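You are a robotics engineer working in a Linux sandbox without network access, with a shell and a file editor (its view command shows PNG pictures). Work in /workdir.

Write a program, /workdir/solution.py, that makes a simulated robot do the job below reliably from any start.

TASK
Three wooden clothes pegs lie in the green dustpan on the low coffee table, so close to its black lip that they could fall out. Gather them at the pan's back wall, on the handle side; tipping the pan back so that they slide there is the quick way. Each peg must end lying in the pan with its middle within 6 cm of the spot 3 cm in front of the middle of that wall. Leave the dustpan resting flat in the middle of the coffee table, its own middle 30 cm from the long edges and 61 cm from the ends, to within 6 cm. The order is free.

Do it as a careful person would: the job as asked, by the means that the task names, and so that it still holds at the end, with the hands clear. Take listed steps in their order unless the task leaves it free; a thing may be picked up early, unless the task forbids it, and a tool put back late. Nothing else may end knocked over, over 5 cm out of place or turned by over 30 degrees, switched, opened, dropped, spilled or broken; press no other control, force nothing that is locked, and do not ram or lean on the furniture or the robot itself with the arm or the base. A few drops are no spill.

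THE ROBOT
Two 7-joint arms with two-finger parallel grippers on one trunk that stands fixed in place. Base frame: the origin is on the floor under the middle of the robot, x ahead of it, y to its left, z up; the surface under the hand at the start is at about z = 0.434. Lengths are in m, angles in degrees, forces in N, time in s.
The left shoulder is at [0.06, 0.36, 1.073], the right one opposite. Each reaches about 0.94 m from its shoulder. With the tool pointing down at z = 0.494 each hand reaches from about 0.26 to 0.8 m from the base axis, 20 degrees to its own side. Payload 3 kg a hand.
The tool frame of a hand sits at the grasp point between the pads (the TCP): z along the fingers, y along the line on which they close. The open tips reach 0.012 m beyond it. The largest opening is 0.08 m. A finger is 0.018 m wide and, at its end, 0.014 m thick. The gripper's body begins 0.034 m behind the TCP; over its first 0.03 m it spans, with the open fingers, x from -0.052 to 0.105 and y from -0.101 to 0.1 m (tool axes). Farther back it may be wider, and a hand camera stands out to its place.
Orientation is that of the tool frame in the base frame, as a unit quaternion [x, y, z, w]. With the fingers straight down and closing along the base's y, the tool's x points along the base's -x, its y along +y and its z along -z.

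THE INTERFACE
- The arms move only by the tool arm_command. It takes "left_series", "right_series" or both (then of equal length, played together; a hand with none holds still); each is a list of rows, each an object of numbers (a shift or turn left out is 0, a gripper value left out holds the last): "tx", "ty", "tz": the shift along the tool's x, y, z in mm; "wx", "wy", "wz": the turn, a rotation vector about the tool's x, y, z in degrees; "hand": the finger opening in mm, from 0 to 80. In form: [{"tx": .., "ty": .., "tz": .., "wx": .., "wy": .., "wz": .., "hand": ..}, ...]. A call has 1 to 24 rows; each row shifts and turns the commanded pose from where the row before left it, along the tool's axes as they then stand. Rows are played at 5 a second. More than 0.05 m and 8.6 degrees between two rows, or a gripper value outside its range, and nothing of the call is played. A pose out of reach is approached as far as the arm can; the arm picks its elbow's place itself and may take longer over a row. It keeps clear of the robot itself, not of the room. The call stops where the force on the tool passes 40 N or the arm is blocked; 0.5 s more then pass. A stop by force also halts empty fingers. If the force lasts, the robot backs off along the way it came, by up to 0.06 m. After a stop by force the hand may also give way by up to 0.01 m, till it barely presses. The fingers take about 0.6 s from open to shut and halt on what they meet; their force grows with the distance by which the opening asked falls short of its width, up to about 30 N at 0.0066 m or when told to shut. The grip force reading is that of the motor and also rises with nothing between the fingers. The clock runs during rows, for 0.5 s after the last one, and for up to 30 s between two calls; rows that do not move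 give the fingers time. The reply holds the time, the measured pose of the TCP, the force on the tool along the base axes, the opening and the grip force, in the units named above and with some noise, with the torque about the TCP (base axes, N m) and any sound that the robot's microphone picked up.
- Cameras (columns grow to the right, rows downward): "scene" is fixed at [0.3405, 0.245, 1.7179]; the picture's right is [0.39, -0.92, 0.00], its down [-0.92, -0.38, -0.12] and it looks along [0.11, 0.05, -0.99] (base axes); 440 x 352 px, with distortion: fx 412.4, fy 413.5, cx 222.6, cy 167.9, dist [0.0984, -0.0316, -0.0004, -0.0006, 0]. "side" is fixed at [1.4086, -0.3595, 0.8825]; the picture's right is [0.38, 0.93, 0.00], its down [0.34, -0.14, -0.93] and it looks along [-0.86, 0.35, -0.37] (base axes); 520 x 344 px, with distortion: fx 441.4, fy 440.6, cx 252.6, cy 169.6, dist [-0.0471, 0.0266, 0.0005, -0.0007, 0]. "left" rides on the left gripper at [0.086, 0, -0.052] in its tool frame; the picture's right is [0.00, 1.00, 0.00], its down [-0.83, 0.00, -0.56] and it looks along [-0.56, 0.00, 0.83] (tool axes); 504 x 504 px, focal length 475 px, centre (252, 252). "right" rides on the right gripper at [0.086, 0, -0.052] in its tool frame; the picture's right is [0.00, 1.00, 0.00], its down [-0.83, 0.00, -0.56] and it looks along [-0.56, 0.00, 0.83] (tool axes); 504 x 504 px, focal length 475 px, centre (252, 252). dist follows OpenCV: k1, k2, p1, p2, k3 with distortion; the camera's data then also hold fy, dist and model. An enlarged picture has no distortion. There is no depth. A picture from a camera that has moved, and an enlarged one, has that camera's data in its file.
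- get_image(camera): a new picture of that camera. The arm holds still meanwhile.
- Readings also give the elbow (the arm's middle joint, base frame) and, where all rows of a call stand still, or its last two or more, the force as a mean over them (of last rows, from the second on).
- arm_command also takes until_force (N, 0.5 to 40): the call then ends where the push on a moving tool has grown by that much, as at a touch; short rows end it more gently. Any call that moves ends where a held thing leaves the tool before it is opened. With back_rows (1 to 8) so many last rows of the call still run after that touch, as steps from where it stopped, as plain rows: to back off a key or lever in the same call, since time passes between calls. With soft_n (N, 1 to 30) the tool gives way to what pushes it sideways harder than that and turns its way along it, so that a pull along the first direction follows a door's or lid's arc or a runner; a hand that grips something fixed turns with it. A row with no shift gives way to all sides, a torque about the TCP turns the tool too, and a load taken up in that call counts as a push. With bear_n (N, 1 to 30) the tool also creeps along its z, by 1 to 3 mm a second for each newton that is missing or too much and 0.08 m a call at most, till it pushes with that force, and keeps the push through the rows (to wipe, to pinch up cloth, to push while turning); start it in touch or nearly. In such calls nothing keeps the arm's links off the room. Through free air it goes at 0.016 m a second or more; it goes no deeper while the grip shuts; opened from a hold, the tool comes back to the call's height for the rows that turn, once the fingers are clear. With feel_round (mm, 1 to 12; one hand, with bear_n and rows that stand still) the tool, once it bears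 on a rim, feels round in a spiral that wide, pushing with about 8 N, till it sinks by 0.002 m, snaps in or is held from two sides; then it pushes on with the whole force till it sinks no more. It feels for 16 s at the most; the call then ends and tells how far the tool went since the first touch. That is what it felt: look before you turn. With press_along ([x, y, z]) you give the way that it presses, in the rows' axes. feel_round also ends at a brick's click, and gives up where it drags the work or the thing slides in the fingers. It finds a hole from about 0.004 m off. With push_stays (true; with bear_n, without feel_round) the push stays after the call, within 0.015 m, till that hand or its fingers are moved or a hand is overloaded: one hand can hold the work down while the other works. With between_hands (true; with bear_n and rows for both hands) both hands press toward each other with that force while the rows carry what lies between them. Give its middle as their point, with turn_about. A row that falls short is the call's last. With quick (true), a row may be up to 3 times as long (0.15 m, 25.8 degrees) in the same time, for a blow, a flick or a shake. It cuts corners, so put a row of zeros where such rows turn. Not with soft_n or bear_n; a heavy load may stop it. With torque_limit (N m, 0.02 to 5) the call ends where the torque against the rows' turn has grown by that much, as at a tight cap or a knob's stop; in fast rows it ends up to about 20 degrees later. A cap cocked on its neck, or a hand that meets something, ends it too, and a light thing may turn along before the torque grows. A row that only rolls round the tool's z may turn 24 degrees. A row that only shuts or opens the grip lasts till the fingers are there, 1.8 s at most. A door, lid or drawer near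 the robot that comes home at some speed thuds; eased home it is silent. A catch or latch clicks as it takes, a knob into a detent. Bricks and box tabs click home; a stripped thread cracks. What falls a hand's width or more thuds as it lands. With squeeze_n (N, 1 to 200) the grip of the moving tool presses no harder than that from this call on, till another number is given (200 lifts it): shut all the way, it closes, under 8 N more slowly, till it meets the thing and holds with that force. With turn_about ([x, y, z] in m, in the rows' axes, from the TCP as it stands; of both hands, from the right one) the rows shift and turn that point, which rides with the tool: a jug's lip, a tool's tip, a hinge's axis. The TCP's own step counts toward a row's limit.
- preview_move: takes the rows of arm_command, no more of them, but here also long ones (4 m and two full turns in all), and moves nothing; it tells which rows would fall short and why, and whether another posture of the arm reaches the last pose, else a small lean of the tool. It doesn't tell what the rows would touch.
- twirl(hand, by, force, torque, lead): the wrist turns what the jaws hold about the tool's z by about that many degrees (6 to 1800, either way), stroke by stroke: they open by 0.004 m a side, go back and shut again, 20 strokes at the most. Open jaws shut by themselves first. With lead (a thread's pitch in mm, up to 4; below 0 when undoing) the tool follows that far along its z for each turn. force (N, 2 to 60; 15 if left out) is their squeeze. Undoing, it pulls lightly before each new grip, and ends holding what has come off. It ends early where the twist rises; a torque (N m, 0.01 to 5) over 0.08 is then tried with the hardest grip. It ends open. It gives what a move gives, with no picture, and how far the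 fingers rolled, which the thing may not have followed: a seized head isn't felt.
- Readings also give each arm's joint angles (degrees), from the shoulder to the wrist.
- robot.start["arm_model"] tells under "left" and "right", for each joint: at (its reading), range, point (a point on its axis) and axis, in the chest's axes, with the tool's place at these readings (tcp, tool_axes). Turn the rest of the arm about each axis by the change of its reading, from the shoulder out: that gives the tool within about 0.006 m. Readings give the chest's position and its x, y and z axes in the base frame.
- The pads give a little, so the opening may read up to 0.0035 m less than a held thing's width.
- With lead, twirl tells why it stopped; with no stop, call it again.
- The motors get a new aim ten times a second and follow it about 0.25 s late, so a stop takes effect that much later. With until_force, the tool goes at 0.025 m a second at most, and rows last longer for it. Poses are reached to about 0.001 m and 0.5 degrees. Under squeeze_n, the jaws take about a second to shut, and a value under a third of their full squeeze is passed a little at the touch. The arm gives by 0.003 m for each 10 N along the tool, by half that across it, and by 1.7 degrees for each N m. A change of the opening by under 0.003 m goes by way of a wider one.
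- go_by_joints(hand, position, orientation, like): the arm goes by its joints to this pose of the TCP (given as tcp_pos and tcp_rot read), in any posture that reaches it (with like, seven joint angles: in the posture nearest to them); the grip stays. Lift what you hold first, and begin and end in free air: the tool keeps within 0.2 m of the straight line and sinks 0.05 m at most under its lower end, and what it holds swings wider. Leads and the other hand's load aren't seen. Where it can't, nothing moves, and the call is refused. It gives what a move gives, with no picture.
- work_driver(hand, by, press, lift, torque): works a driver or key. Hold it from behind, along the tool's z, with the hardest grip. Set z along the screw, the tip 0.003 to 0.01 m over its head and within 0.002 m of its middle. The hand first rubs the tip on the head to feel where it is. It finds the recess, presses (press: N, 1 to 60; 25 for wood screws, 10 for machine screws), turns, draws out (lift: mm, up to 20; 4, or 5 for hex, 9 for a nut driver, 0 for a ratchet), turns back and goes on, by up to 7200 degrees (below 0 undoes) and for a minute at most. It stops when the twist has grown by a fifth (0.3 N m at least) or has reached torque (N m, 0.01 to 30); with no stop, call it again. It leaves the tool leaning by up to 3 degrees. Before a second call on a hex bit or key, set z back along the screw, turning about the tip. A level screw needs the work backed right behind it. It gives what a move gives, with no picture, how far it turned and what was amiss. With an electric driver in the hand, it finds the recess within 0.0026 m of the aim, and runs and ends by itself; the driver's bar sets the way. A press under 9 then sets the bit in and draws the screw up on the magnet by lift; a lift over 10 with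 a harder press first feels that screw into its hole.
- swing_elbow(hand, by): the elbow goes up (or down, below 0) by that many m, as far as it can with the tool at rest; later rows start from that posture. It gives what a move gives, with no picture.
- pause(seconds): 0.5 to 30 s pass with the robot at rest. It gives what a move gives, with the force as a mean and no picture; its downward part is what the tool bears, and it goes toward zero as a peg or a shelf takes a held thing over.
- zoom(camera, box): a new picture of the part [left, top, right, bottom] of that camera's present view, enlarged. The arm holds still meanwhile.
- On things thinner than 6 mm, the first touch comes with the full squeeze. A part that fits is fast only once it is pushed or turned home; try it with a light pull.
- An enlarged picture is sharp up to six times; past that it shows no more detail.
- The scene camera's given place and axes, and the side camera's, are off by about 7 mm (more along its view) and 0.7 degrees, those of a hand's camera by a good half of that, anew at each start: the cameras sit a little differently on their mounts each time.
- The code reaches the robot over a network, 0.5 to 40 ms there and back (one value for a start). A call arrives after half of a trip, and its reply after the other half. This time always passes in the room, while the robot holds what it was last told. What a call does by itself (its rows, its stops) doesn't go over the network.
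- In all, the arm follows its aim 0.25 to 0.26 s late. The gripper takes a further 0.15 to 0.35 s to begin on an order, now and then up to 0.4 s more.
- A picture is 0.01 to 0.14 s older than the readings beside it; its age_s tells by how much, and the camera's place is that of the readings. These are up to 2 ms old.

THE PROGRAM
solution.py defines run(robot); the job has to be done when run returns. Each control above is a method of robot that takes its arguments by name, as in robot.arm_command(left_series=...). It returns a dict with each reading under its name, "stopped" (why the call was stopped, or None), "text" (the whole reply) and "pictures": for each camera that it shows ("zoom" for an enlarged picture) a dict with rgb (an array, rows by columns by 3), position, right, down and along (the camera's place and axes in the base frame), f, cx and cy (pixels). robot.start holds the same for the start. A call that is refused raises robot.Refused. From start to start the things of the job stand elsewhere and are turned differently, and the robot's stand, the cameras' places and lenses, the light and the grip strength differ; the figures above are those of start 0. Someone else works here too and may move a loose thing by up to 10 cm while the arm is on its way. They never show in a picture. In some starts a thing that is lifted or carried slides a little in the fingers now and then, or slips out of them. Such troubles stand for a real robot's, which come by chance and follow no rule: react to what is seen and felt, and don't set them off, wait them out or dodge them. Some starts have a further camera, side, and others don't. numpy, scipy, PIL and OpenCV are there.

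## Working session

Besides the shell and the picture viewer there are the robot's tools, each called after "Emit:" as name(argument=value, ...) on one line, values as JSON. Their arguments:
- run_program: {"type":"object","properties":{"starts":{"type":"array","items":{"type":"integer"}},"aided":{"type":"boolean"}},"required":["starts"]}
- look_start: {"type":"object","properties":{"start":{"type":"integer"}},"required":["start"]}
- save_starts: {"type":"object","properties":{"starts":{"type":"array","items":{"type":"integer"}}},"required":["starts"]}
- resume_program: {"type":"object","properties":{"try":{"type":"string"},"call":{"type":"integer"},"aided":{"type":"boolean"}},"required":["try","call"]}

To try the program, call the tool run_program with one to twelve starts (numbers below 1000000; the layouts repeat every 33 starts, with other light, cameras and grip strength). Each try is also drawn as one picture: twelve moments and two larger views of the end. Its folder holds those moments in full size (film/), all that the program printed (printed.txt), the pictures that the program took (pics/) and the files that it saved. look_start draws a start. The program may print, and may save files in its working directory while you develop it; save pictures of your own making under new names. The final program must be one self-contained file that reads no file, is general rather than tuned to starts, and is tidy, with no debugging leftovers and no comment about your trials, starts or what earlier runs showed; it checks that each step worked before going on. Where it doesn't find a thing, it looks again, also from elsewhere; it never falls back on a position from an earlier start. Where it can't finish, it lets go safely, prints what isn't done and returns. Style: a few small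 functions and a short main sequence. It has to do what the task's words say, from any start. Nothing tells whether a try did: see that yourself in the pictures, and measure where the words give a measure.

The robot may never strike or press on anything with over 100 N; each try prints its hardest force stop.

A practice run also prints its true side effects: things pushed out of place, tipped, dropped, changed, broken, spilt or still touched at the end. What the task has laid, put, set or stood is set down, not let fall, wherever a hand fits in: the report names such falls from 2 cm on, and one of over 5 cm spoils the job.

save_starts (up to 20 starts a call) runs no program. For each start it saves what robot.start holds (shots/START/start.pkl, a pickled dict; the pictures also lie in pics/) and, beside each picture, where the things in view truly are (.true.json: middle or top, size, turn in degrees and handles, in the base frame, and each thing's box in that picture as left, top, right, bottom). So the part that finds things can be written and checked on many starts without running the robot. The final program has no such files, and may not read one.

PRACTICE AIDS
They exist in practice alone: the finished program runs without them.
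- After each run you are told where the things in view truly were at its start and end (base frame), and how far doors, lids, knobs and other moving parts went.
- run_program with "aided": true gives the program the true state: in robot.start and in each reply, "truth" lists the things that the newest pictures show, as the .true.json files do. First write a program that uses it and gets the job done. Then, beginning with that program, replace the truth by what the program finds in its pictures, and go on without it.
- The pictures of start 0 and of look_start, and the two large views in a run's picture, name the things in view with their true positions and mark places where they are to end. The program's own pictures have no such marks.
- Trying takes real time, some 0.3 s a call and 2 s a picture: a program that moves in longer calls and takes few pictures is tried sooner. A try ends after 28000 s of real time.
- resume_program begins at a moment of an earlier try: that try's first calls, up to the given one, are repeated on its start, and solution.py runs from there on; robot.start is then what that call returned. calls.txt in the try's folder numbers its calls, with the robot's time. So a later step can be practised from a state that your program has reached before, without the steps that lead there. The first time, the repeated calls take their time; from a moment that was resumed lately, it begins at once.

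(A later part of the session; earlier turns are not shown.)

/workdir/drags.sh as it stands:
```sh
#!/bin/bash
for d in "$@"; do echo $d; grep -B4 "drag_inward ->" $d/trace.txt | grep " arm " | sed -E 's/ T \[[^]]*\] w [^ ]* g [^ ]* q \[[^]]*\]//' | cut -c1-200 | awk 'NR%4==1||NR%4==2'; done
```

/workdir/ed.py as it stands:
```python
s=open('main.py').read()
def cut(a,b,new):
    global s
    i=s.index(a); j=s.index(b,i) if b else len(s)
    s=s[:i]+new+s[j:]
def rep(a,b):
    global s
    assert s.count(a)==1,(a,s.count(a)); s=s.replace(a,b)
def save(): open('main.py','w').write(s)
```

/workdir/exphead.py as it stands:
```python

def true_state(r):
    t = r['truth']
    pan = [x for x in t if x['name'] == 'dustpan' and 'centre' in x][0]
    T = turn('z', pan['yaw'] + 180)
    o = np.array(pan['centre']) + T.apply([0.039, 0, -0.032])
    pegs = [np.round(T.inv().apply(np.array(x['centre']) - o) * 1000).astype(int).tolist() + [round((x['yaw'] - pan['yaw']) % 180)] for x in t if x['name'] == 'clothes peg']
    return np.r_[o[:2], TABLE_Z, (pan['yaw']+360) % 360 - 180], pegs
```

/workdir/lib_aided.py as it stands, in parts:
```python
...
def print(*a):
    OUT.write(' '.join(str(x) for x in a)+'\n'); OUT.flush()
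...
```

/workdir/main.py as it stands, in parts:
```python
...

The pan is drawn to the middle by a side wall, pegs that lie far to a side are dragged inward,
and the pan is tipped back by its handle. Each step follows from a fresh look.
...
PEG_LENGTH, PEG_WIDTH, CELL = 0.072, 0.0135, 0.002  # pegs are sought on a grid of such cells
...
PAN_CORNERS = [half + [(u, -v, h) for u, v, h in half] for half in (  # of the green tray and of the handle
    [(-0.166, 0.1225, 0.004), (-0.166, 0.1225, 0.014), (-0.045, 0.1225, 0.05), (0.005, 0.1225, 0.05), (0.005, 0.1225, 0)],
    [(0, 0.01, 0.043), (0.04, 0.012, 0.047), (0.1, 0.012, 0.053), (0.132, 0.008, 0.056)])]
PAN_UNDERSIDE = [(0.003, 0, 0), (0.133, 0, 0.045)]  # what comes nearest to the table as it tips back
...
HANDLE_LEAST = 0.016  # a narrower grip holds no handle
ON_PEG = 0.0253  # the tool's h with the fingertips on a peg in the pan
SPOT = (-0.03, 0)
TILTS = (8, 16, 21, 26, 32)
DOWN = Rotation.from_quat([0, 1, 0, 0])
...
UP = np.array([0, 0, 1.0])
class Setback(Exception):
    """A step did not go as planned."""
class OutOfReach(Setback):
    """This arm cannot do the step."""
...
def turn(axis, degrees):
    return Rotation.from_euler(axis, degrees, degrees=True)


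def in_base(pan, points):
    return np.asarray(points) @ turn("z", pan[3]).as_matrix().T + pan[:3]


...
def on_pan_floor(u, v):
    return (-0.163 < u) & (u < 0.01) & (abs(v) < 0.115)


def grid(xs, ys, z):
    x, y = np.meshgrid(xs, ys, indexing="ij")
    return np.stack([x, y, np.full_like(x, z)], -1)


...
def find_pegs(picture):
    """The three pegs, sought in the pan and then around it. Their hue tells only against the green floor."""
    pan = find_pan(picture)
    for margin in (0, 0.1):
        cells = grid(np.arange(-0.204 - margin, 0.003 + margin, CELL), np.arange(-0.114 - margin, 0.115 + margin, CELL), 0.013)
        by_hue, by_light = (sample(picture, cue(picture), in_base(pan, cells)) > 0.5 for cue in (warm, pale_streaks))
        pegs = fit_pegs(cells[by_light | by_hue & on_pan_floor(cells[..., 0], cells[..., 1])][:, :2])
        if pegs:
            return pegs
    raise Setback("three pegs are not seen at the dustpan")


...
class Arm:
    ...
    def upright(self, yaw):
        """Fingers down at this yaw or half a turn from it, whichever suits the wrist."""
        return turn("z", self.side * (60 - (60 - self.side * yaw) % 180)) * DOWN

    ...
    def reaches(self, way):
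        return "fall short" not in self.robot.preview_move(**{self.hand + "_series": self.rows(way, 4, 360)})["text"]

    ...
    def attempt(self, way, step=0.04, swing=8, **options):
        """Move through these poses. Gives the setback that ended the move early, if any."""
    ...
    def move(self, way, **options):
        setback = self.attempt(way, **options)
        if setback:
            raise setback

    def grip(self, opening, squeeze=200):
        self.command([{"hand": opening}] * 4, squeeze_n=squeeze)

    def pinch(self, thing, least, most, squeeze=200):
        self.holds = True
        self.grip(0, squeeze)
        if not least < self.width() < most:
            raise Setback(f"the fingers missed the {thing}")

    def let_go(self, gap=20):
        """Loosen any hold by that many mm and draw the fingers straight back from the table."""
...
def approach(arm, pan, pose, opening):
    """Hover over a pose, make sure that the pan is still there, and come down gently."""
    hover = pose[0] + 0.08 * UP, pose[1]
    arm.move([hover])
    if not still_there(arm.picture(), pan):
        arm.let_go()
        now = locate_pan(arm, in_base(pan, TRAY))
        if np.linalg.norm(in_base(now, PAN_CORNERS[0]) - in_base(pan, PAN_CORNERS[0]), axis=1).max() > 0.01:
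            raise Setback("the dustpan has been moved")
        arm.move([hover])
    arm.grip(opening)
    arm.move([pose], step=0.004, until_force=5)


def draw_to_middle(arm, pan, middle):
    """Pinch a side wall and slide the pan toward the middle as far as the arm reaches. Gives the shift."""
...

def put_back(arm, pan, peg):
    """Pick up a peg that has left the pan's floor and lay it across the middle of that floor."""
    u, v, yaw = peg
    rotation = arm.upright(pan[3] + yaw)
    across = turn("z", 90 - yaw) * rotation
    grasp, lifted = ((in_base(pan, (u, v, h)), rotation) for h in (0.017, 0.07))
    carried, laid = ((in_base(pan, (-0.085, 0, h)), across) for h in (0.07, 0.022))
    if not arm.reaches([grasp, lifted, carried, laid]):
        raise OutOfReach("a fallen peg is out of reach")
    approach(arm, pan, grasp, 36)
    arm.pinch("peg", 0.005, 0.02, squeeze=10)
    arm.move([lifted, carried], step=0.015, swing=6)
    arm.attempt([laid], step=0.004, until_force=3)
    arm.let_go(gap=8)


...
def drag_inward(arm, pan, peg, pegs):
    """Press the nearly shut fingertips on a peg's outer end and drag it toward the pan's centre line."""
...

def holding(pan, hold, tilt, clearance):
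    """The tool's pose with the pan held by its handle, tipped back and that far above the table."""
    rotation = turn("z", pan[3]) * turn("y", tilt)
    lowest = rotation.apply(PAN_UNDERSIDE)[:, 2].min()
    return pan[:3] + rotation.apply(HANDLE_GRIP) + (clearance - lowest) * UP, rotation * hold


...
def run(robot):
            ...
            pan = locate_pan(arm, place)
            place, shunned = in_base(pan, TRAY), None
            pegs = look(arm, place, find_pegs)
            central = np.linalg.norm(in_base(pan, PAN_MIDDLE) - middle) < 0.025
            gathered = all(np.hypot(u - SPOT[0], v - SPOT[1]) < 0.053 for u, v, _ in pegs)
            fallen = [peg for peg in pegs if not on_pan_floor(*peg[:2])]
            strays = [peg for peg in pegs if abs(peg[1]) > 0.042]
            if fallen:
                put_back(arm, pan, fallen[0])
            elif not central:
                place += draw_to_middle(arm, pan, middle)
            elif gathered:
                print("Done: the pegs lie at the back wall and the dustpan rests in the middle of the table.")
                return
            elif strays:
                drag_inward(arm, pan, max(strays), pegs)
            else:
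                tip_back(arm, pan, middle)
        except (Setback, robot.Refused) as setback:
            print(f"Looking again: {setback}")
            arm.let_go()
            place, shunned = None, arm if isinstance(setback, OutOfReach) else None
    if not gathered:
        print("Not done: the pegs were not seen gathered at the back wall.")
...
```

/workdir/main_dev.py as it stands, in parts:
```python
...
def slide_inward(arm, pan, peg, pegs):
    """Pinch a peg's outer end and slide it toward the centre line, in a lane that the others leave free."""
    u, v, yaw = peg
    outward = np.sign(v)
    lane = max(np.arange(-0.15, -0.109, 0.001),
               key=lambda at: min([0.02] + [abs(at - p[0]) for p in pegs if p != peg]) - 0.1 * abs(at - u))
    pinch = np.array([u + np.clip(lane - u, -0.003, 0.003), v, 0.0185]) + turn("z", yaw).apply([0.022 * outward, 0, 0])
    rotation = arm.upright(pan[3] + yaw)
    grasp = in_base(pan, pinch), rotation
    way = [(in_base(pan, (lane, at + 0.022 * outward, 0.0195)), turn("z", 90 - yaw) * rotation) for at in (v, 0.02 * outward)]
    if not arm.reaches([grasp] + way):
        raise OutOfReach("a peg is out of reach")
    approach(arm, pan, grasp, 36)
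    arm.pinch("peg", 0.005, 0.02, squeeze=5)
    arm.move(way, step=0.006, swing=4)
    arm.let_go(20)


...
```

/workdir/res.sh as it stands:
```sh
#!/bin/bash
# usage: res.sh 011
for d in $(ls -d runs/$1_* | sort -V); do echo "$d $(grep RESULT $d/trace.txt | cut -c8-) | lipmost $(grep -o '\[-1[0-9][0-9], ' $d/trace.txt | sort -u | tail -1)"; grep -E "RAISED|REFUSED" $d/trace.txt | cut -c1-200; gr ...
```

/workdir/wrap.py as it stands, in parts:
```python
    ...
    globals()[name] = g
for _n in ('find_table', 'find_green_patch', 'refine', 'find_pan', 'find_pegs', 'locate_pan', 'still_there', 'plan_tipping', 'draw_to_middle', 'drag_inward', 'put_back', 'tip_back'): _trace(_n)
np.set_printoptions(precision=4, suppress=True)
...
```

```bash
cd /workdir && cat > exp3.py <<'EOF'

def run(robot):
    arm = Arm(robot, 'left')
    stops = []
    rng = np.random.default_rng(2)
    def go(tag, way, **k):
        s = arm.attempt(way, **k)
        r = arm.reading
        if s and (tag != 'press' or 'as was asked' not in str(s)):
            stops.append((tag, str(s)[:70], r['left_contact_force'], true_state(r)[1]))
        return s
    arm.attempt([(arm.aim[0] + 0.01 * UP, arm.aim[1])])
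    arm.grip(20); arm.grip(4)
    for name, options in VARIANTS:
        stops.clear()
        errs = []
        for i in range(COUNT):
            pan, pegs = true_state(arm.reading)
            rotation = turn('z', pan[3] + rng.normal(0, 0.4)) * DOWN
            peg = max(pegs, key=lambda p: p[1])
            top = in_base(pan, np.array((peg[0] / 1000 + rng.normal(0, 0.001), peg[1] / 1000 + rng.normal(0, 0.002), ON_PEG)) + turn('z', peg[3]).apply([0.02, 0, 0]))
            go('over', [(arm.aim[0] + 0.006 * UP, rotation), (top + 0.006 * UP, rotation)], step=0.008)
            go('press', [(top - 0.006 * UP, rotation)], step=0.002, until_force=2.5)
            goals = [(-0.108, peg[1] / 1000), (-0.108, 0.016)] if peg[1] > 35 else [(-0.108, 0.05), (-0.13, 0.05)]
            rotation = turn('z', np.clip(90 - peg[3], -4, 4)) * rotation
            way = [(top + turn('z', pan[3]).apply([g[0] - peg[0] / 1000, g[1] - peg[1] / 1000, 0]), rotation) for g in goals]
            s = go(i, way, step=0.003, **options)
            peg = max(true_state(arm.reading)[1], key=lambda p: p[1])
            errs.append(np.hypot(peg[0] - 1000 * goals[1][0], peg[1] - 1000 * goals[1][1]))
        print(name, len(stops), 'of', COUNT, true_state(arm.reading), 'err', np.mean(errs), np.percentile(errs, 95), np.max(errs))
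        for s in stops[:8]: print('   ', s)

COUNT = 240
VARIANTS = [('flat2', dict(bear_n=2, until_force=10))]
EOF
cat main.py exphead.py exp3.py > solution.py
```

```text
(no output)
```

Emit:
resume_program(try="026_start108", call=36, aided=true)

```text
start 108: the program ran to its end; ended at 1634 s after 723 calls; force stops 3, the hardest at 40 N; side effects: clothes peg is still touched; picture: runs/031_start108/film.png
truly, at the start (base frame, m): clothes peg middle [0.496, -0.321, 0.443], turned 88.0 degrees; dustpan top [0.55, -0.271, 0.439], turned 180.0 degrees; clothes peg middle [0.483, -0.262, 0.443], turned 90.0 degrees; clothes peg middle [0.496, -0.221, 0.443], turned 92.0 degrees; dustpan middle [0.588, -0.271, 0.466], turned 180.0 degrees; coffee table top [0.498, 0.091, 0.434], turned 87.0 degrees
truly, at the end (base frame, m): clothes peg middle [0.417, 0.028, 0.443], turned 88.0 degrees; dustpan top [0.47, 0.079, 0.439], turned -180.0 degrees; clothes peg middle [0.404, 0.087, 0.443], turned 90.0 degrees; clothes peg middle [0.439, 0.101, 0.443], turned 90.0 degrees; dustpan middle [0.508, 0.079, 0.466], turned -180.0 degrees; coffee table top [0.498, 0.091, 0.434], turned 87.0 degrees
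flat2 5 of 240 (array([0.547, 0.079, 0.434, 0.   ]), [[-130, -51, 9, 88], [-143, 8, 9, 90], [-108, 22, 9, 90]]) err 6.1390538004999495 9.512491331479872 36.71511950137164
    (4, 'stopped in row 18 (left hand): the force on the tool passed its limit ', [-0.2, 0.1, 0.5], [[-131, -51, 9, 88], [-144, 7, 9, 90], [-111, 26, 9, 90]])
    (36, 'stopped in row 16 (left hand): the force on the tool changed by as muc', [0.1, -0.1, 0.7], [[-131, -50, 9, 88], [-144, 8, 9, 90], [-112, 30, 9, 90]])
    (68, 'stopped in row 5 (left hand): the force on the tool passed its limit a', [0.7, 0.4, 0.4], [[-131, -50, 9, 88], [-144, 8, 9, 90], [-115, 49, 9, 90]])
    (105, 'stopped in row 3 (left hand): the force on the tool changed by as much', [-0.6, -0.1, 0.5], [[-131, -51, 9, 88], [-144, 8, 9, 90], [-124, 48, 9, 90]])
    (190, 'stopped in row 2 (left hand): the force on the tool passed its limit a', [0.1, -1.3, 0.1], [[-130, -51, 9, 88], [-144, 8, 9, 90], [-126, 48, 9, 90]])
```

```bash
cd /workdir && python3 - <<'EOF'
s=open('exp3.py').read()
s=s.replace("""            rotation = turn('z', pan[3] + rng.normal(0, 0.4)) * DOWN
            peg = max(pegs, key=lambda p: p[1])
""","""            peg = max(pegs, key=lambda p: p[1])
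            rotation = turn('z', pan[3] + rng.normal(0, 0.4)) * turn('y', -LEAN if peg[1] > 35 else LEAN) * DOWN
""")
s=s.replace("COUNT = 240","COUNT = 300\nLEAN = 5").replace("[('flat2', dict(bear_n=2, until_force=10))]","[('lean', dict(bear_n=3, until_force=10))]")
open('exp3.py','w').write(s)
EOF
cat main.py exphead.py exp3.py > solution.py
```

```text
(no output)
```

Emit:
resume_program(try="026_start108", call=36, aided=true)

```text
start 108: the program ran to its end; ended at 2032 s after 903 calls; force stops 6, the hardest at 40 N; side effects: clothes peg is still touched; picture: runs/032_start108/film.png
truly, at the start (base frame, m): clothes peg middle [0.496, -0.321, 0.443], turned 88.0 degrees; dustpan top [0.55, -0.271, 0.439], turned 180.0 degrees; clothes peg middle [0.483, -0.262, 0.443], turned 90.0 degrees; clothes peg middle [0.496, -0.221, 0.443], turned 92.0 degrees; dustpan middle [0.588, -0.271, 0.466], turned 180.0 degrees; coffee table top [0.498, 0.091, 0.434], turned 87.0 degrees
truly, at the end (base frame, m): clothes peg middle [0.413, 0.087, 0.443], turned 85.0 degrees; clothes peg middle [0.399, 0.14, 0.443], turned 89.0 degrees; clothes peg middle [0.435, 0.167, 0.443], turned 89.0 degrees; dustpan middle [0.506, 0.129, 0.466], turned 179.0 degrees
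lean 31 of 300 (array([ 0.54499406,  0.12831936,  0.434     , -1.        ]), [[-131, -44, 9, 86], [-146, 9, 9, 90], [-111, 37, 9, 90]]) err 6.102731497481118 28.081984372847675 35.805027579936315
    (9, 'stopped in row 7 (left hand): the force on the tool changed by as much', [0.1, 1.4, -0.5], [[-131, -51, 9, 88], [-144, 8, 9, 90], [-110, 30, 9, 91]])
    (19, 'stopped in row 3 (left hand): the force on the tool changed by as much', [0.9, 0.3, -0.5], [[-130, -50, 9, 88], [-144, 8, 9, 90], [-126, 45, 9, 91]])
    (25, 'stopped in row 3 (left hand): the force on the tool changed by as much', [0.3, -0.8, 0.4], [[-130, -50, 9, 88], [-143, 8, 9, 90], [-109, 22, 9, 90]])
    (32, 'stopped in row 6 (left hand): the force on the tool passed its limit a', [-0.8, -0.2, 0.4], [[-131, -50, 9, 87], [-144, 8, 9, 90], [-111, 29, 9, 91]])
    (39, 'stopped in row 6 (left hand): the force on the tool changed by as much', [0.3, 0.2, -0.6], [[-131, -49, 9, 87], [-145, 9, 9, 90], [-109, 25, 9, 90]])
    (40, 'stopped in row 6 (left hand): the force on the tool changed by as much', [-0.1, 1.0, 0.7], [[-131, -49, 9, 87], [-145, 8, 9, 90], [-110, 35, 9, 90]])
    (44, 'stopped in row 8 (left hand): the force on the tool changed by as much', [1.1, 0.4, -0.2], [[-131, -49, 9, 87], [-144, 8, 9, 90], [-111, 40, 9, 90]])
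    (45, 'stopped in row 3 (left hand): the force on the tool changed by as much', [-0.4, -0.8, -0.7], [[-131, -49, 9, 87], [-144, 8, 9, 90], [-109, 39, 9, 90]])
```

```bash
cd /workdir && cp main.py main_v5.py && python3 - <<'EOF'
exec(open('ed.py').read())
cut("def put_back(", "def holding(", '''def carry_peg(arm, pan, peg, goal, height):
    """Pinch a peg's outer end, carry it at that height and lay it across the pan's floor at the goal."""
    u, v, yaw = peg
    end = 0.022 * np.sign(v)
    rotation = arm.upright(pan[3] + yaw)
    across = turn("z", 90 - yaw) * rotation
    tip = (u, v, 0) + turn("z", yaw).apply([end, 0, 0])
    low = ROUND_PEG if on_pan_floor(u, v) else ROUND_PEG - 0.002
    grasp, lifted = ((in_base(pan, tip + h * UP), rotation) for h in (low, height))
    way = [(in_base(pan, (goal[0], at + end, height)), across) for at in (v, goal[1])]
    laid = in_base(pan, (goal[0], goal[1] + end, ROUND_PEG + 0.001)), across
    if not arm.reaches([grasp, lifted] + way + [laid]):
        raise OutOfReach("a peg is out of reach")
    approach(arm, pan, grasp, 36)
    arm.pinch("peg", 0.005, 0.02, squeeze=8)
    arm.move([lifted] + way, step=0.006, swing=4)
    arm.attempt([laid], step=0.004, until_force=3)
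    arm.let_go(gap=8)


def drag_peg(arm, pan, peg, goal):
    """Press the nearly shut fingertips on a peg's outer end and drag it to the goal."""
    u, v, yaw = peg
    tip = (u, v, 0) + turn("z", yaw).apply([0.02 * np.sign(v), 0, 0])
    tip = np.clip(tip, (-1, -0.09, 0), (-0.005, 0.09, 0))
    rotation = arm.upright(pan[3])

    def pose(du, dv, h):
        return in_base(pan, tip + (du, dv, h)), rotation

    off_the_wall = pose(min(-0.016 - tip[0], 0), 0, ON_PEG + 0.008)
    way = [pose(goal[0] - u, dv, ON_PEG) for dv in (0, goal[1] - v)]
    if not arm.reaches([off_the_wall] + way):
        raise OutOfReach("a peg is out of reach")
    approach(arm, pan, off_the_wall, 4)
    arm.move([pose(0, 0, ON_PEG + 0.008)], step=0.004)
    if not arm.attempt([pose(0, 0, ON_PEG - 0.006)], step=0.002, until_force=2.5):
        raise Setback("the fingertips missed the peg")
    arm.move(way, step=0.003, bear_n=4)
    arm.let_go()


def move_inward(arm, pan, peg, pegs):
    """Move a peg toward the centre line, in a lane that passes the others: pinched if the hand fits, else dragged."""
    u, v, yaw = peg
    others = np.array([other for other in pegs if other != peg])
    lane = max(u + np.arange(0, 0.0265, 0.001), key=lambda at: abs(at - others[:, 0]).min())
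    goal = (lane, 0.016 * np.sign(v)) if u < -0.05 else (u, 0.035 * np.sign(v))
    sticks_out = (np.sign(v) * (v - others[:, 1])).min() > 0.03
    if sticks_out and u < -0.12 and abs(v) < 0.07 and abs(yaw - 90) < 20:
        carry_peg(arm, pan, peg, goal, ROUND_PEG + 0.001)
    else:
        drag_peg(arm, pan, peg, goal)


''')
rep("ON_PEG = 0.0253  # the tool's h with the fingertips on a peg in the pan\n", "ON_PEG, ROUND_PEG = 0.0253, 0.0185  # the tool's h with the fingertips on and round a peg in the pan\n")
rep("put_back(arm, pan, fallen[0])", "carry_peg(arm, pan, fallen[0], (-0.085, 0), 0.07)")
rep("drag_inward(arm, pan, max(strays), pegs)", "move_inward(arm, pan, max(strays), pegs)")
rep("pegs that lie far to a side are dragged inward,", "pegs that lie far to a side are moved inward,")
save()
w=open('wrap.py').read().replace("'drag_inward', 'put_back'", "'drag_peg', 'carry_peg'"); open('wrap.py','w').write(w)
EOF
cat main.py wrap.py > solution.py; python3 -c "import ast;ast.parse(open('solution.py').read())"; awk 'length > 120 {print FILENAME": "FNR": "length}' main.py
```

```text
main.py: 21: 122
main.py: 218: 127
```

Emit:
run_program(starts=[124,125,126,127,128,129,130,131,132,134,139,141], aided=true)

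```text
start 124: the program ran to its end; ended at 160 s after 88 calls; force stops 0; side effects: none; picture: runs/033_start124/film.png
truly, at the start (base frame, m): clothes peg middle [0.446, -0.323, 0.443], turned 88.0 degrees; dustpan top [0.5, -0.273, 0.439], turned 180.0 degrees; clothes peg middle [0.433, -0.264, 0.443], turned 90.0 degrees; clothes peg middle [0.446, -0.223, 0.443], turned 92.0 degrees; dustpan middle [0.538, -0.273, 0.466], turned 180.0 degrees; coffee table top [0.448, 0.141, 0.434], turned 87.0 degrees
truly, at the end (base frame, m): clothes peg middle [0.479, 0.119, 0.442], turned 90.0 degrees; dustpan top [0.418, 0.138, 0.439], turned -180.0 degrees; clothes peg middle [0.467, 0.148, 0.442], turned 83.0 degrees; clothes peg middle [0.492, 0.153, 0.442], turned 90.0 degrees; dustpan middle [0.456, 0.138, 0.466], turned -180.0 degrees; coffee table top [0.448, 0.141, 0.434], turned 87.0 degrees
Done: the pegs lie at the back wall and the dustpan rests in the middle of the table.

start 125: the program ran to its end; ended at 158 s after 88 calls; force stops 0; side effects: none; picture: runs/033_start125/film.png
truly, at the start (base frame, m): clothes peg middle [0.446, -0.264, 0.443], turned 88.0 degrees; dustpan top [0.5, -0.214, 0.439], turned 180.0 degrees; clothes peg middle [0.433, -0.205, 0.443], turned 90.0 degrees; clothes peg middle [0.446, -0.164, 0.443], turned 92.0 degrees; dustpan middle [0.538, -0.214, 0.466], turned 180.0 degrees; coffee table top [0.448, 0.191, 0.434], turned 87.0 degrees
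truly, at the end (base frame, m): clothes peg middle [0.484, 0.155, 0.442], turned 90.0 degrees; dustpan top [0.422, 0.175, 0.439], turned -180.0 degrees; clothes peg middle [0.471, 0.188, 0.442], turned 67.0 degrees; clothes peg middle [0.496, 0.189, 0.442], turned 90.0 degrees; dustpan middle [0.46, 0.175, 0.466], turned -180.0 degrees; coffee table top [0.448, 0.191, 0.434], turned 87.0 degrees
Done: the pegs lie at the back wall and the dustpan rests in the middle of the table.

start 126: the program ran to its end; ended at 157 s after 88 calls; force stops 0; side effects: none; picture: runs/033_start126/film.png
truly, at the start (base frame, m): clothes peg middle [0.496, -0.21, 0.443], turned 88.0 degrees; dustpan top [0.55, -0.16, 0.439], turned -180.0 degrees; clothes peg middle [0.483, -0.151, 0.443], turned 90.0 degrees; clothes peg middle [0.496, -0.11, 0.443], turned 92.0 degrees; dustpan middle [0.588, -0.16, 0.466], turned -180.0 degrees; coffee table top [0.498, 0.141, 0.434], turned 87.0 degrees
truly, at the end (base frame, m): clothes peg middle [0.529, 0.127, 0.442], turned 90.0 degrees; dustpan top [0.467, 0.145, 0.439], turned -180.0 degrees; clothes peg middle [0.514, 0.154, 0.442], turned 74.0 degrees; clothes peg middle [0.541, 0.161, 0.442], turned 90.0 degrees; dustpan middle [0.505, 0.146, 0.466], turned -180.0 degrees; coffee table top [0.498, 0.141, 0.434], turned 87.0 degrees
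Done: the pegs lie at the back wall and the dustpan rests in the middle of the table.

start 127: the program ran to its end; ended at 160 s after 89 calls; force stops 0; side effects: none; picture: runs/033_start127/film.png
truly, at the start (base frame, m): clothes peg middle [0.592, 0.15, 0.443], turned -92.0 degrees; dustpan top [0.538, 0.1, 0.439], turned 0.0 degrees; clothes peg middle [0.605, 0.091, 0.443], turned -90.0 degrees; clothes peg middle [0.592, 0.05, 0.443], turned -88.0 degrees; dustpan middle [0.5, 0.1, 0.466], turned 0.0 degrees; coffee table top [0.452, -0.141, 0.434], turned -93.0 degrees
truly, at the end (base frame, m): clothes peg middle [0.422, -0.113, 0.442], turned -91.0 degrees; dustpan top [0.484, -0.138, 0.439], turned 0.0 degrees; clothes peg middle [0.433, -0.152, 0.442], turned -110.0 degrees; clothes peg middle [0.41, -0.153, 0.442], turned -90.0 degrees; dustpan middle [0.446, -0.138, 0.466], turned 0.0 degrees; coffee table top [0.452, -0.141, 0.434], turned -93.0 degrees
Done: the pegs lie at the back wall and the dustpan rests in the middle of the table.

start 128: the program ran to its end; ended at 153 s after 87 calls; force stops 0; side effects: none; picture: runs/033_start128/film.png
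truly, at the start (base frame, m): clothes peg middle [0.446, -0.079, 0.443], turned 88.0 degrees; dustpan top [0.5, -0.029, 0.439], turned -180.0 degrees; clothes peg middle [0.433, -0.02, 0.443], turned 90.0 degrees; clothes peg middle [0.446, 0.021, 0.443], turned 92.0 degrees; dustpan middle [0.538, -0.029, 0.466], turned -180.0 degrees; coffee table top [0.448, 0.141, 0.434], turned 87.0 degrees
truly, at the end (base frame, m): clothes peg middle [0.479, 0.124, 0.442], turned 90.0 degrees; dustpan top [0.418, 0.144, 0.439], turned -179.0 degrees; clothes peg middle [0.467, 0.155, 0.442], turned 81.0 degrees; clothes peg middle [0.491, 0.161, 0.442], turned 90.0 degrees; dustpan middle [0.456, 0.145, 0.466], turned -179.0 degrees; coffee table top [0.448, 0.141, 0.434], turned 87.0 degrees
Done: the pegs lie at the back wall and the dustpan rests in the middle of the table.

start 129: the program ran to its end; ended at 151 s after 87 calls; force stops 0; side effects: none; picture: runs/033_start129/film.png
truly, at the start (base frame, m): clothes peg middle [0.382, -0.15, 0.443], turned 88.0 degrees; dustpan top [0.436, -0.1, 0.439], turned -180.0 degrees; clothes peg middle [0.369, -0.091, 0.443], turned 90.0 degrees; clothes peg middle [0.382, -0.05, 0.443], turned 92.0 degrees; dustpan middle [0.474, -0.1, 0.466], turned -180.0 degrees; coffee table top [0.448, 0.141, 0.434], turned 87.0 degrees
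truly, at the end (base frame, m): clothes peg middle [0.479, 0.122, 0.442], turned 90.0 degrees; dustpan top [0.417, 0.142, 0.439], turned -179.0 degrees; clothes peg middle [0.466, 0.155, 0.442], turned 67.0 degrees; clothes peg middle [0.491, 0.159, 0.442], turned 91.0 degrees; dustpan middle [0.455, 0.142, 0.466], turned -179.0 degrees; coffee table top [0.448, 0.141, 0.434], turned 87.0 degrees
Done: the pegs lie at the back wall and the dustpan rests in the middle of the table.

start 130: the program ran to its end; ended at 157 s after 88 calls; force stops 0; side effects: none; picture: runs/033_start130/film.png
truly, at the start (base frame, m): clothes peg middle [0.5, -0.1, 0.443], turned 88.0 degrees; dustpan top [0.554, -0.05, 0.439], turned -180.0 degrees; clothes peg middle [0.487, -0.041, 0.443], turned 90.0 degrees; clothes peg middle [0.5, 0.0, 0.443], turned 92.0 degrees; dustpan middle [0.592, -0.05, 0.466], turned -180.0 degrees; coffee table top [0.448, 0.191, 0.434], turned 87.0 degrees
truly, at the end (base frame, m): clothes peg middle [0.483, 0.179, 0.442], turned 89.0 degrees; dustpan top [0.422, 0.2, 0.439], turned 180.0 degrees; clothes peg middle [0.471, 0.21, 0.442], turned 84.0 degrees; clothes peg middle [0.496, 0.212, 0.442], turned 90.0 degrees; dustpan middle [0.46, 0.2, 0.466], turned 180.0 degrees; coffee table top [0.448, 0.191, 0.434], turned 87.0 degrees
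Done: the pegs lie at the back wall and the dustpan rests in the middle of the table.

start 131: the program ran to its end; ended at 283 s after 156 calls; force stops 0; side effects: none; picture: runs/033_start131/film.png
truly, at the start (base frame, m): clothes peg middle [0.5, -0.1, 0.443], turned 88.0 degrees; dustpan top [0.554, -0.05, 0.439], turned 180.0 degrees; clothes peg middle [0.487, -0.041, 0.443], turned 90.0 degrees; clothes peg middle [0.5, 0.0, 0.443], turned 92.0 degrees; dustpan middle [0.592, -0.05, 0.466], turned 180.0 degrees; coffee table top [0.448, 0.191, 0.434], turned 87.0 degrees
truly, at the end (base frame, m): clothes peg middle [0.466, 0.158, 0.442], turned 89.0 degrees; dustpan top [0.417, 0.174, 0.439], turned -180.0 degrees; clothes peg middle [0.479, 0.172, 0.442], turned 90.0 degrees; clothes peg middle [0.491, 0.186, 0.442], turned 90.0 degrees; dustpan middle [0.455, 0.174, 0.466], turned -180.0 degrees; coffee table top [0.448, 0.191, 0.434], turned 87.0 degrees
Looking again: stopped in row 20 (left hand): the force on the tool changed by as much as was asked; the commanded pose now lies on the row's line, as far along as the tool got
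Looking again: stopped in row 20 (left hand): the force on the tool changed by as much as was asked; the commanded pose now lies on the row's line, as far along as the tool got
Done: the pegs lie at the back wall and the dustpan rests in the middle of the table.

start 132: the program ran to its end; ended at 151 s after 87 calls; force stops 0; side effects: none; picture: runs/033_start132/film.png
truly, at the start (base frame, m): clothes peg middle [0.496, -0.052, 0.443], turned 88.0 degrees; dustpan top [0.55, -0.002, 0.439], turned 180.0 degrees; clothes peg middle [0.483, 0.007, 0.443], turned 90.0 degrees; clothes peg middle [0.496, 0.048, 0.443], turned 92.0 degrees; dustpan middle [0.588, -0.002, 0.466], turned 180.0 degrees; coffee table top [0.498, 0.191, 0.434], turned 87.0 degrees
truly, at the end (base frame, m): clothes peg middle [0.544, 0.154, 0.442], turned 94.0 degrees; dustpan top [0.482, 0.185, 0.439], turned -180.0 degrees; clothes peg middle [0.533, 0.198, 0.442], turned 71.0 degrees; clothes peg middle [0.556, 0.202, 0.442], turned 90.0 degrees; dustpan middle [0.52, 0.185, 0.466], turned -180.0 degrees; coffee table top [0.498, 0.191, 0.434], turned 87.0 degrees
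Done: the pegs lie at the back wall and the dustpan rests in the middle of the table.

start 134: the program ran to its end; ended at 154 s after 87 calls; force stops 0; side effects: none; picture: runs/033_start134/film.png
truly, at the start (base frame, m): clothes peg middle [0.51, -0.198, 0.443], turned 133.0 degrees; dustpan top [0.513, -0.124, 0.439], turned -135.0 degrees; clothes peg middle [0.459, -0.165, 0.443], turned 135.0 degrees; clothes peg middle [0.439, -0.126, 0.443], turned 137.0 degrees; dustpan middle [0.539, -0.097, 0.466], turned -135.0 degrees; coffee table top [0.429, 0.134, 0.434], turned 132.0 degrees
truly, at the end (base frame, m): clothes peg middle [0.459, 0.136, 0.442], turned 134.0 degrees; dustpan top [0.403, 0.105, 0.439], turned -135.0 degrees; clothes peg middle [0.433, 0.145, 0.442], turned 134.0 degrees; clothes peg middle [0.446, 0.167, 0.442], turned 135.0 degrees; dustpan middle [0.43, 0.132, 0.466], turned -135.0 degrees; coffee table top [0.429, 0.134, 0.434], turned 132.0 degrees
Done: the pegs lie at the back wall and the dustpan rests in the middle of the table.

start 139: the program ran to its end; ended at 188 s after 110 calls; force stops 0; side effects: none; picture: runs/033_start139/film.png
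truly, at the start (base frame, m): clothes peg middle [0.498, -0.139, 0.443], turned 133.0 degrees; dustpan top [0.501, -0.065, 0.439], turned -135.0 degrees; clothes peg middle [0.447, -0.106, 0.443], turned 135.0 degrees; clothes peg middle [0.427, -0.067, 0.443], turned 137.0 degrees; dustpan middle [0.527, -0.038, 0.466], turned -135.0 degrees; coffee table top [0.429, 0.204, 0.434], turned 132.0 degrees
truly, at the end (base frame, m): clothes peg middle [0.465, 0.207, 0.442], turned 134.0 degrees; dustpan top [0.41, 0.175, 0.439], turned -135.0 degrees; clothes peg middle [0.439, 0.216, 0.442], turned 132.0 degrees; clothes peg middle [0.451, 0.238, 0.442], turned 135.0 degrees; dustpan middle [0.437, 0.202, 0.466], turned -135.0 degrees; coffee table top [0.429, 0.204, 0.434], turned 132.0 degrees
Done: the pegs lie at the back wall and the dustpan rests in the middle of the table.

start 141: the program ran to its end; ended at 158 s after 88 calls; force stops 0; side effects: none; picture: runs/033_start141/film.png
truly, at the start (base frame, m): clothes peg middle [0.496, -0.321, 0.443], turned 88.0 degrees; dustpan top [0.55, -0.271, 0.439], turned 180.0 degrees; clothes peg middle [0.483, -0.262, 0.443], turned 90.0 degrees; clothes peg middle [0.496, -0.221, 0.443], turned 92.0 degrees; dustpan middle [0.588, -0.271, 0.466], turned 180.0 degrees; coffee table top [0.498, 0.091, 0.434], turned 87.0 degrees
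truly, at the end (base frame, m): clothes peg middle [0.529, 0.067, 0.442], turned 90.0 degrees; dustpan top [0.467, 0.086, 0.439], turned -179.0 degrees; clothes peg middle [0.516, 0.097, 0.442], turned 86.0 degrees; clothes peg middle [0.541, 0.106, 0.442], turned 91.0 degrees; dustpan middle [0.505, 0.086, 0.466], turned -179.0 degrees; coffee table top [0.498, 0.091, 0.434], turned 87.0 degrees
Done: the pegs lie at the back wall and the dustpan rests in the middle of the table.
```

```bash
cd /workdir && ./res.sh 033 | cut -c1-150; grep -E "STOP|RAISED|find_pegs ->|locate_pan ->|carry_peg|drag_peg|tip_back" runs/033_start131/trace.txt | sed -E 's/ g [^ ]* q \[[^]]*\]//; s/([0-9]\.[0-9]{4})[0-9]*/\1/g' | cut -c1-250
```

```text
runs/033_start124 t 160.3 calls 88 pan off 9 tilt 0 yaw 0.0 pegs [24, 10, 31] table [0.448, 0.141, 0.434] | lipmost [-145, 
runs/033_start125 t 157.9 calls 88 pan off 20 tilt 0 yaw 0.0 pegs [25, 13, 30] table [0.448, 0.191, 0.434] | lipmost [-145, 
runs/033_start126 t 156.7 calls 88 pan off 9 tilt 0 yaw 0.0 pegs [24, 8, 31] table [0.498, 0.141, 0.434] | lipmost [-144, 
runs/033_start127 t 160.2 calls 89 pan off 7 tilt 0 yaw -180.0 pegs [29, 15, 31] table [0.452, -0.141, 0.434] | lipmost [-144, 
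runs/033_start128 t 152.7 calls 87 pan off 9 tilt 0 yaw 1.0 pegs [25, 10, 30] table [0.448, 0.141, 0.434] | lipmost [-145, 
runs/033_start129 t 151.0 calls 87 pan off 7 tilt 0 yaw 1.0 pegs [25, 13, 32] table [0.448, 0.141, 0.434] | lipmost [-153, 
runs/033_start130 t 156.8 calls 88 pan off 15 tilt 0 yaw 0.0 pegs [25, 10, 30] table [0.448, 0.191, 0.434] | lipmost [-145, 
runs/033_start131 t 283.2 calls 156 pan off 18 tilt 0 yaw 0.0 pegs [16, 15, 30] table [0.448, 0.191, 0.434] | lipmost [-173, 
    carry_peg RAISED stopped in row 20 (left hand): the force on the tool changed by as much as was asked; the commanded pose now lies on the row's li
    carry_peg RAISED stopped in row 20 (left hand): the force on the tool changed by as much as was asked; the commanded pose now lies on the row's li
runs/033_start132 t 150.7 calls 87 pan off 23 tilt 0 yaw 0.0 pegs [34, 14, 32] table [0.498, 0.191, 0.434] | lipmost [-146, 
runs/033_start134 t 154.5 calls 87 pan off 2 tilt 0 yaw 45.0 pegs [23, 7, 30] table [0.429, 0.134, 0.434] | lipmost [-144, 
runs/033_start139 t 188.0 calls 110 pan off 8 tilt 0 yaw 45.0 pegs [22, 9, 31] table [0.429, 0.204, 0.434] | lipmost [-145, 
    find_table RAISED the table is not seen well enough
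runs/033_start141 t 157.6 calls 88 pan off 9 tilt 0 yaw 1.0 pegs [24, 11, 34] table [0.498, 0.091, 0.434] | lipmost [-144, 
    locate_pan -> array([ 0.6309, -0.0493,  0.434 ,  0.5534]) 0.8
    find_pegs -> [((-0.1319), (0.0520), 90), ((-0.1319), (-0.0479), 85), ((-0.1439), (0.0100), 90)] 2.5
    locate_pan -> array([ 0.4928,  0.1759,  0.434 , -0.0072]) 0.8
    find_pegs -> [((-0.1319), (0.0520), 90), ((-0.1459), (0.0100), 90), ((-0.1319), (-0.0479), 90)] 3.3
    carry_peg -> None 0.2
    locate_pan -> array([ 0.4936,  0.1757,  0.434 , -0.009 ]) 0.7
    find_pegs -> [((-0.1319), (-0.0479), 90), ((-0.1659), (0.0100), 90), ((-0.1079), (0.0160), 90)] 2.1
50 arm left 97.0 [0.3279, 0.2081, 0.4511] F [-0.5, 0.1, 0.3] T [0.0, 0.01, 0.01] w 0.0361 pan [0.494, 0.176, 0.434] 0.0 tilt 0 [[-130, -51, 9, 88], [-166, 9, 12, 91], [-88, 75, 9, 90]] STOP stopped in row 20 (left hand): the force on the tool changed
    carry_peg RAISED stopped in row 20 (left hand): the force on the tool changed by as much as was asked; the commanded pose now lies on the row's line, as far along as the tool got
    locate_pan -> array([0.494 , 0.1766, 0.434 , 0.003 ]) 0.6
    find_pegs -> [((-0.0879), (0.0780), 90), ((-0.1659), (0.0120), 90), ((-0.1319), (-0.0479), 90)] 1.7
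67 arm left 125.3 [0.3268, 0.2101, 0.4509] F [0.0, -0.3, 0.2] T [0.0, 0.02, 0.02] w 0.0356 pan [0.494, 0.176, 0.434] 0.0 tilt 0 [[-130, -51, 9, 88], [-166, 9, 12, 91], [-88, 75, 9, 90]] STOP stopped in row 20 (left hand): the force on the tool change
    carry_peg RAISED stopped in row 20 (left hand): the force on the tool changed by as much as was asked; the commanded pose now lies on the row's line, as far along as the tool got
    locate_pan -> array([ 0.4931,  0.176 ,  0.434 , -0.1205]) 0.6
    find_pegs -> [((-0.1659), (0.0120), 90), ((-0.0899), (0.0760), 90), ((-0.1319), (-0.0499), 90)] 2.0
    carry_peg -> None 0.2
    locate_pan -> array([ 0.4988,  0.1741,  0.434 , -0.0555]) 0.6
    find_pegs -> [((-0.0899), (0.0780), 90), ((-0.0919), (-0.0019), 90), ((-0.1319), (-0.0479), 90)] 2.4
104 arm left 194.2 [0.4084, 0.2651, 0.4601] F [-0.1, -1.0, -0.4] T [0.0, -0.03, -0.02] w 0.0034 pan [0.499, 0.175, 0.434] 0.0 tilt 0 [[-131, -50, 9, 88], [-91, -3, 9, 90], [-88, 75, 9, 90]] STOP stopped in row 6 (left hand): the force on the tool cha
    drag_peg -> None 0.2
    locate_pan -> array([ 0.4981,  0.1739,  0.434 , -0.2915]) 0.6
    find_pegs -> [((-0.0619), (0.0120), 90), ((-0.0919), (-0.0019), 90), ((-0.1319), (-0.0479), 90)] 2.0
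    carry_peg -> None 0.1
    locate_pan -> array([ 0.4985,  0.1743,  0.434 , -0.1386]) 0.6
    find_pegs -> [((-0.0619), (0.0120), 90), ((-0.0919), (-0.0019), 90), ((-0.1339), (-0.0159), 90)] 2.4
147 arm left 271.4 [0.5112, 0.1753, 0.4687] F [-0.4, 0.4, -2.6] T [-0.06, -0.25, 0.04] w 0.0219 pan [0.494, 0.175, 0.434] 0.0 tilt 0 [[-27, -16, 8, 89], [-15, -2, 8, 90], [-3, 12, 8, 90]] STOP stopped in row 10 (left hand): the force on the tool chan
    tip_back -> None 0.2
    locate_pan -> array([ 0.493 ,  0.1732,  0.434 , -0.4258]) 0.4
    find_pegs -> [((-0.0299), (-0.0139), 90), ((-0.0159), (9.7144e-17), 90), ((-0.0039), (0.0140), 90)] 3.7
```

```bash
cd /workdir && for s in 131 129 124; do echo == $s; grep -B8 -m1 "carry_peg ->" runs/033_start$s/trace.txt | grep " arm " | sed -E 's/ q \[[^]]*\]//; s/ T \[[^]]*\]//; s/tilt 0//' | cut -c1-220; done; echo == 129 second;  grep -B8 "carry_peg ->" runs/033_start129/trace.txt | tail -9 | grep " arm " | sed -E 's/ q \[[^]]*\]//; s/ T \[[^]]*\]//; s/tilt 0//' | cut -c1-220; ls runs/033_start131/pics | grep left.png | head -20 | tr '\n' ' '
```

```text
== 131
32 arm left 57.7 [0.3613, 0.2498, 0.5332] F [0.5, 0.3, 0.3] w 0.0363 g 0.0 pan [0.494, 0.177, 0.434] 0.0  [[-130, -52, 9, 88], [-144, 7, 9, 90], [-130, 49, 9, 92]] 
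33 arm left 62.2 [0.3605, 0.2498, 0.4533] F [1.0, -0.3, -0.1] w 0.0363 g 0.0 pan [0.494, 0.177, 0.434] 0.0  [[-130, -52, 9, 88], [-144, 7, 9, 90], [-130, 49, 9, 92]] 
34 arm left 66.7 [0.3604, 0.2498, 0.4532] F [-0.3, 0.5, 0.0] w 0.0119 g 5.4 pan [0.494, 0.177, 0.434] 0.0  [[-130, -52, 9, 88], [-166, 9, 12, 91], [-134, 49, 9, 90]] 
35 arm left 69.9 [0.3872, 0.2142, 0.4534] F [0.2, -0.6, -0.7] w 0.0119 g 5.8 pan [0.494, 0.177, 0.434] 0.0  [[-130, -52, 9, 88], [-166, 9, 12, 91], [-107, 13, 10, 90]] 
36 arm left 70.6 [0.3873, 0.2144, 0.4534] F [0.7, -0.7, 0.3] w 0.0119 g 5.1 pan [0.494, 0.177, 0.434] 0.0  [[-130, -52, 9, 88], [-166, 9, 12, 91], [-107, 13, 10, 90]] 
37 arm left 72.2 [0.3873, 0.2144, 0.4535] F [0.1, 0.1, -0.8] w 0.0199 g 0.1 pan [0.494, 0.177, 0.434] 0.0  [[-130, -52, 9, 88], [-166, 9, 12, 91], [-106, 13, 9, 90]] 
38 arm left 74.5 [0.3864, 0.2138, 0.6143] F [0.4, 0.4, -1.3] w 0.0199 g 0.0 pan [0.494, 0.177, 0.434] 0.0  [[-130, -52, 9, 88], [-166, 9, 12, 91], [-106, 13, 9, 90]] 
== 129
32 arm left 55.7 [0.3629, 0.2138, 0.5343] F [-0.5, 0.4, -0.1] w 0.0357 g 0.0 pan [0.496, 0.142, 0.434] 0.0  [[-131, -50, 9, 88], [-145, 9, 9, 90], [-131, 50, 9, 92]] 
33 arm left 60.2 [0.3618, 0.2142, 0.4527] F [-0.3, 0.1, -0.5] w 0.0357 g 0.0 pan [0.496, 0.142, 0.434] 0.0  [[-131, -50, 9, 88], [-145, 9, 9, 90], [-131, 50, 9, 92]] 
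34 arm left 63.3 [0.3618, 0.2143, 0.4527] F [-0.3, 0.3, 0.3] w 0.0116 g 11.7 pan [0.496, 0.142, 0.434] 0.0  [[-131, -50, 9, 88], [-153, 8, 9, 97], [-134, 50, 9, 90]] 
35 arm left 66.4 [0.3893, 0.1788, 0.4523] F [0.6, 0.7, -0.2] w 0.0116 g 12.2 pan [0.496, 0.142, 0.434] 0.0  [[-131, -50, 9, 88], [-153, 8, 9, 97], [-107, 15, 9, 90]] 
36 arm left 67.1 [0.3894, 0.1792, 0.4523] F [1.0, -0.1, 0.1] w 0.0116 g 12.2 pan [0.496, 0.142, 0.434] 0.0  [[-131, -50, 9, 88], [-153, 8, 9, 97], [-107, 15, 9, 90]] 
37 arm left 68.7 [0.3894, 0.1792, 0.4523] F [-0.2, -0.2, 0.7] w 0.0195 g 0.0 pan [0.496, 0.142, 0.434] 0.0  [[-131, -50, 9, 88], [-153, 8, 9, 97], [-107, 15, 9, 90]] 
38 arm left 71.0 [0.3889, 0.1768, 0.6133] F [0.0, 0.5, -0.5] w 0.0195 g 0.0 pan [0.496, 0.142, 0.434] 0.0  [[-131, -50, 9, 88], [-153, 8, 9, 97], [-107, 15, 9, 90]] 
== 124
33 arm left 61.2 [0.3626, 0.2108, 0.5339] F [0.4, -0.3, -0.2] w 0.0362 g 0.1 pan [0.494, 0.139, 0.434] 0.0  [[-131, -50, 9, 88], [-144, 9, 9, 90], [-130, 51, 9, 92]] 
34 arm left 65.7 [0.362, 0.2116, 0.4532] F [0.5, 0.0, -0.5] w 0.0362 g 0.1 pan [0.494, 0.139, 0.434] 0.0  [[-131, -50, 9, 88], [-144, 9, 9, 90], [-130, 51, 9, 92]] 
35 arm left 69.0 [0.3623, 0.2118, 0.453] F [-0.1, 0.0, 0.5] w 0.0115 g 8.2 pan [0.494, 0.139, 0.434] 0.0  [[-131, -50, 9, 88], [-144, 9, 9, 90], [-132, 50, 9, 90]] 
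36 arm left 72.2 [0.3883, 0.1761, 0.4537] F [0.1, 1.0, 0.1] w 0.0115 g 8.5 pan [0.494, 0.139, 0.434] 0.0  [[-131, -50, 9, 88], [-144, 9, 9, 90], [-106, 15, 10, 90]] 
37 arm left 72.9 [0.3882, 0.1762, 0.4536] F [0.5, 1.5, 0.7] w 0.0115 g 8.7 pan [0.494, 0.139, 0.434] 0.0  [[-131, -50, 9, 88], [-144, 9, 9, 90], [-106, 15, 10, 90]] 
38 arm left 74.6 [0.3882, 0.1762, 0.4536] F [-0.2, 0.0, -0.7] w 0.0196 g 0.1 pan [0.494, 0.139, 0.434] 0.0  [[-131, -50, 9, 88], [-144, 9, 9, 90], [-106, 15, 9, 90]] 
39 arm left 77.1 [0.3864, 0.1763, 0.6137] F [-0.2, -0.2, 0.7] w 0.0196 g 0.0 pan [0.494, 0.139, 0.434] 0.0  [[-131, -50, 9, 88], [-144, 9, 9, 90], [-106, 15, 9, 90]] 
== 129 second
49 arm left 86.5 [0.3639, 0.0695, 0.5335] F [0.6, 0.2, -1.2] w 0.0356 g 0.0 pan [0.496, 0.142, 0.434] 0.0  [[-131, -50, 9, 88], [-153, 8, 9, 97], [-107, 15, 9, 90]] 
50 arm left 91.0 [0.3647, 0.0696, 0.4529] F [0.9, 0.5, -0.9] w 0.0356 g 0.1 pan [0.496, 0.142, 0.434] 0.0  [[-131, -50, 9, 88], [-153, 8, 9, 97], [-107, 15, 9, 90]] 
51 arm left 94.2 [0.3653, 0.0694, 0.453] F [0.8, -0.1, -0.1] w 0.0121 g 11.5 pan [0.496, 0.142, 0.434] 0.0  [[-131, -50, 9, 90], [-153, 8, 9, 97], [-107, 15, 9, 90]] 
52 arm left 96.3 [0.3655, 0.1021, 0.453] F [-0.2, 0.4, 0.6] w 0.0121 g 12.3 pan [0.496, 0.142, 0.434] 0.0  [[-131, -17, 9, 90], [-153, 8, 9, 97], [-107, 15, 9, 90]] 
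53 arm left 97.0 [0.3654, 0.1021, 0.453] F [1.1, 0.1, 0.3] w 0.0121 g 11.5 pan [0.496, 0.142, 0.434] 0.0  [[-131, -17, 9, 90], [-153, 8, 9, 97], [-107, 15, 9, 90]] 
54 arm left 98.7 [0.3654, 0.1021, 0.453] F [0.2, 0.0, -0.1] w 0.0197 g 0.1 pan [0.496, 0.142, 0.434] 0.0  [[-131, -17, 9, 90], [-153, 8, 9, 97], [-107, 15, 9, 90]] 
55 arm left 101.0 [0.3665, 0.1024, 0.6154] F [0.7, 0.0, 0.5] w 0.0197 g 0.0 pan [0.496, 0.142, 0.434] 0.0  [[-131, -17, 9, 90], [-153, 8, 9, 97], [-107, 15, 9, 90]] 
000_left.png 005_left.png 030_left.png 033_left.png 035_left.png 039_left.png 053_left.png 055_left.png 057_left.png 061_left.png 071_left.png 074_left.png 077_left.png 079_left.png 083_left.png 092_left.png 095_left.png 097_left.png 100_left.png 103_left.png 
```

```bash
cd /workdir && python3 - <<'EOF'
exec(open('ed.py').read())
rep('''    tip = (u, v, 0) + turn("z", yaw).apply([end, 0, 0])
''','''    tip = (u + 0.005, v, 0) + turn("z", yaw).apply([end, 0, 0])  # so the fingers shove it away from the lip
''')
rep('arm.pinch("peg", 0.005, 0.02, squeeze=8)','arm.pinch("peg", 0.005, 0.02, squeeze=5)')
rep('''    arm.move([pose], step=0.004, until_force=5)


def draw_to_middle''','''    setback = arm.attempt([pose], step=0.004, until_force=5)
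    if setback and np.linalg.norm(arm.aim[0] - pose[0]) > 0.003:
        raise setback


def draw_to_middle''')
rep('''    [(-0.166, 0.1225, 0.004), (-0.166, 0.1225, 0.014), (-0.045, 0.1225, 0.05), (0.005, 0.1225, 0.05), (0.005, 0.1225, 0)],
''','''    [(u, 0.1225, h) for u, h in ((-0.166, 0.004), (-0.166, 0.014), (-0.045, 0.05), (0.005, 0.05), (0.005, 0))],
''')
rep('''        cells = grid(np.arange(-0.204 - margin, 0.003 + margin, CELL), np.arange(-0.114 - margin, 0.115 + margin, CELL), 0.013)
''','''        us, vs = (np.arange(low - margin, high + margin, CELL) for low, high in ((-0.204, 0.003), (-0.114, 0.115)))
        cells = grid(us, vs, 0.013)
''')
save()
EOF
cat main.py wrap.py > solution.py; python3 -c "import ast;ast.parse(open('solution.py').read())"; awk 'length > 120 {print FILENAME": "FNR": "length}' main.py
```

```text
(no output)
```

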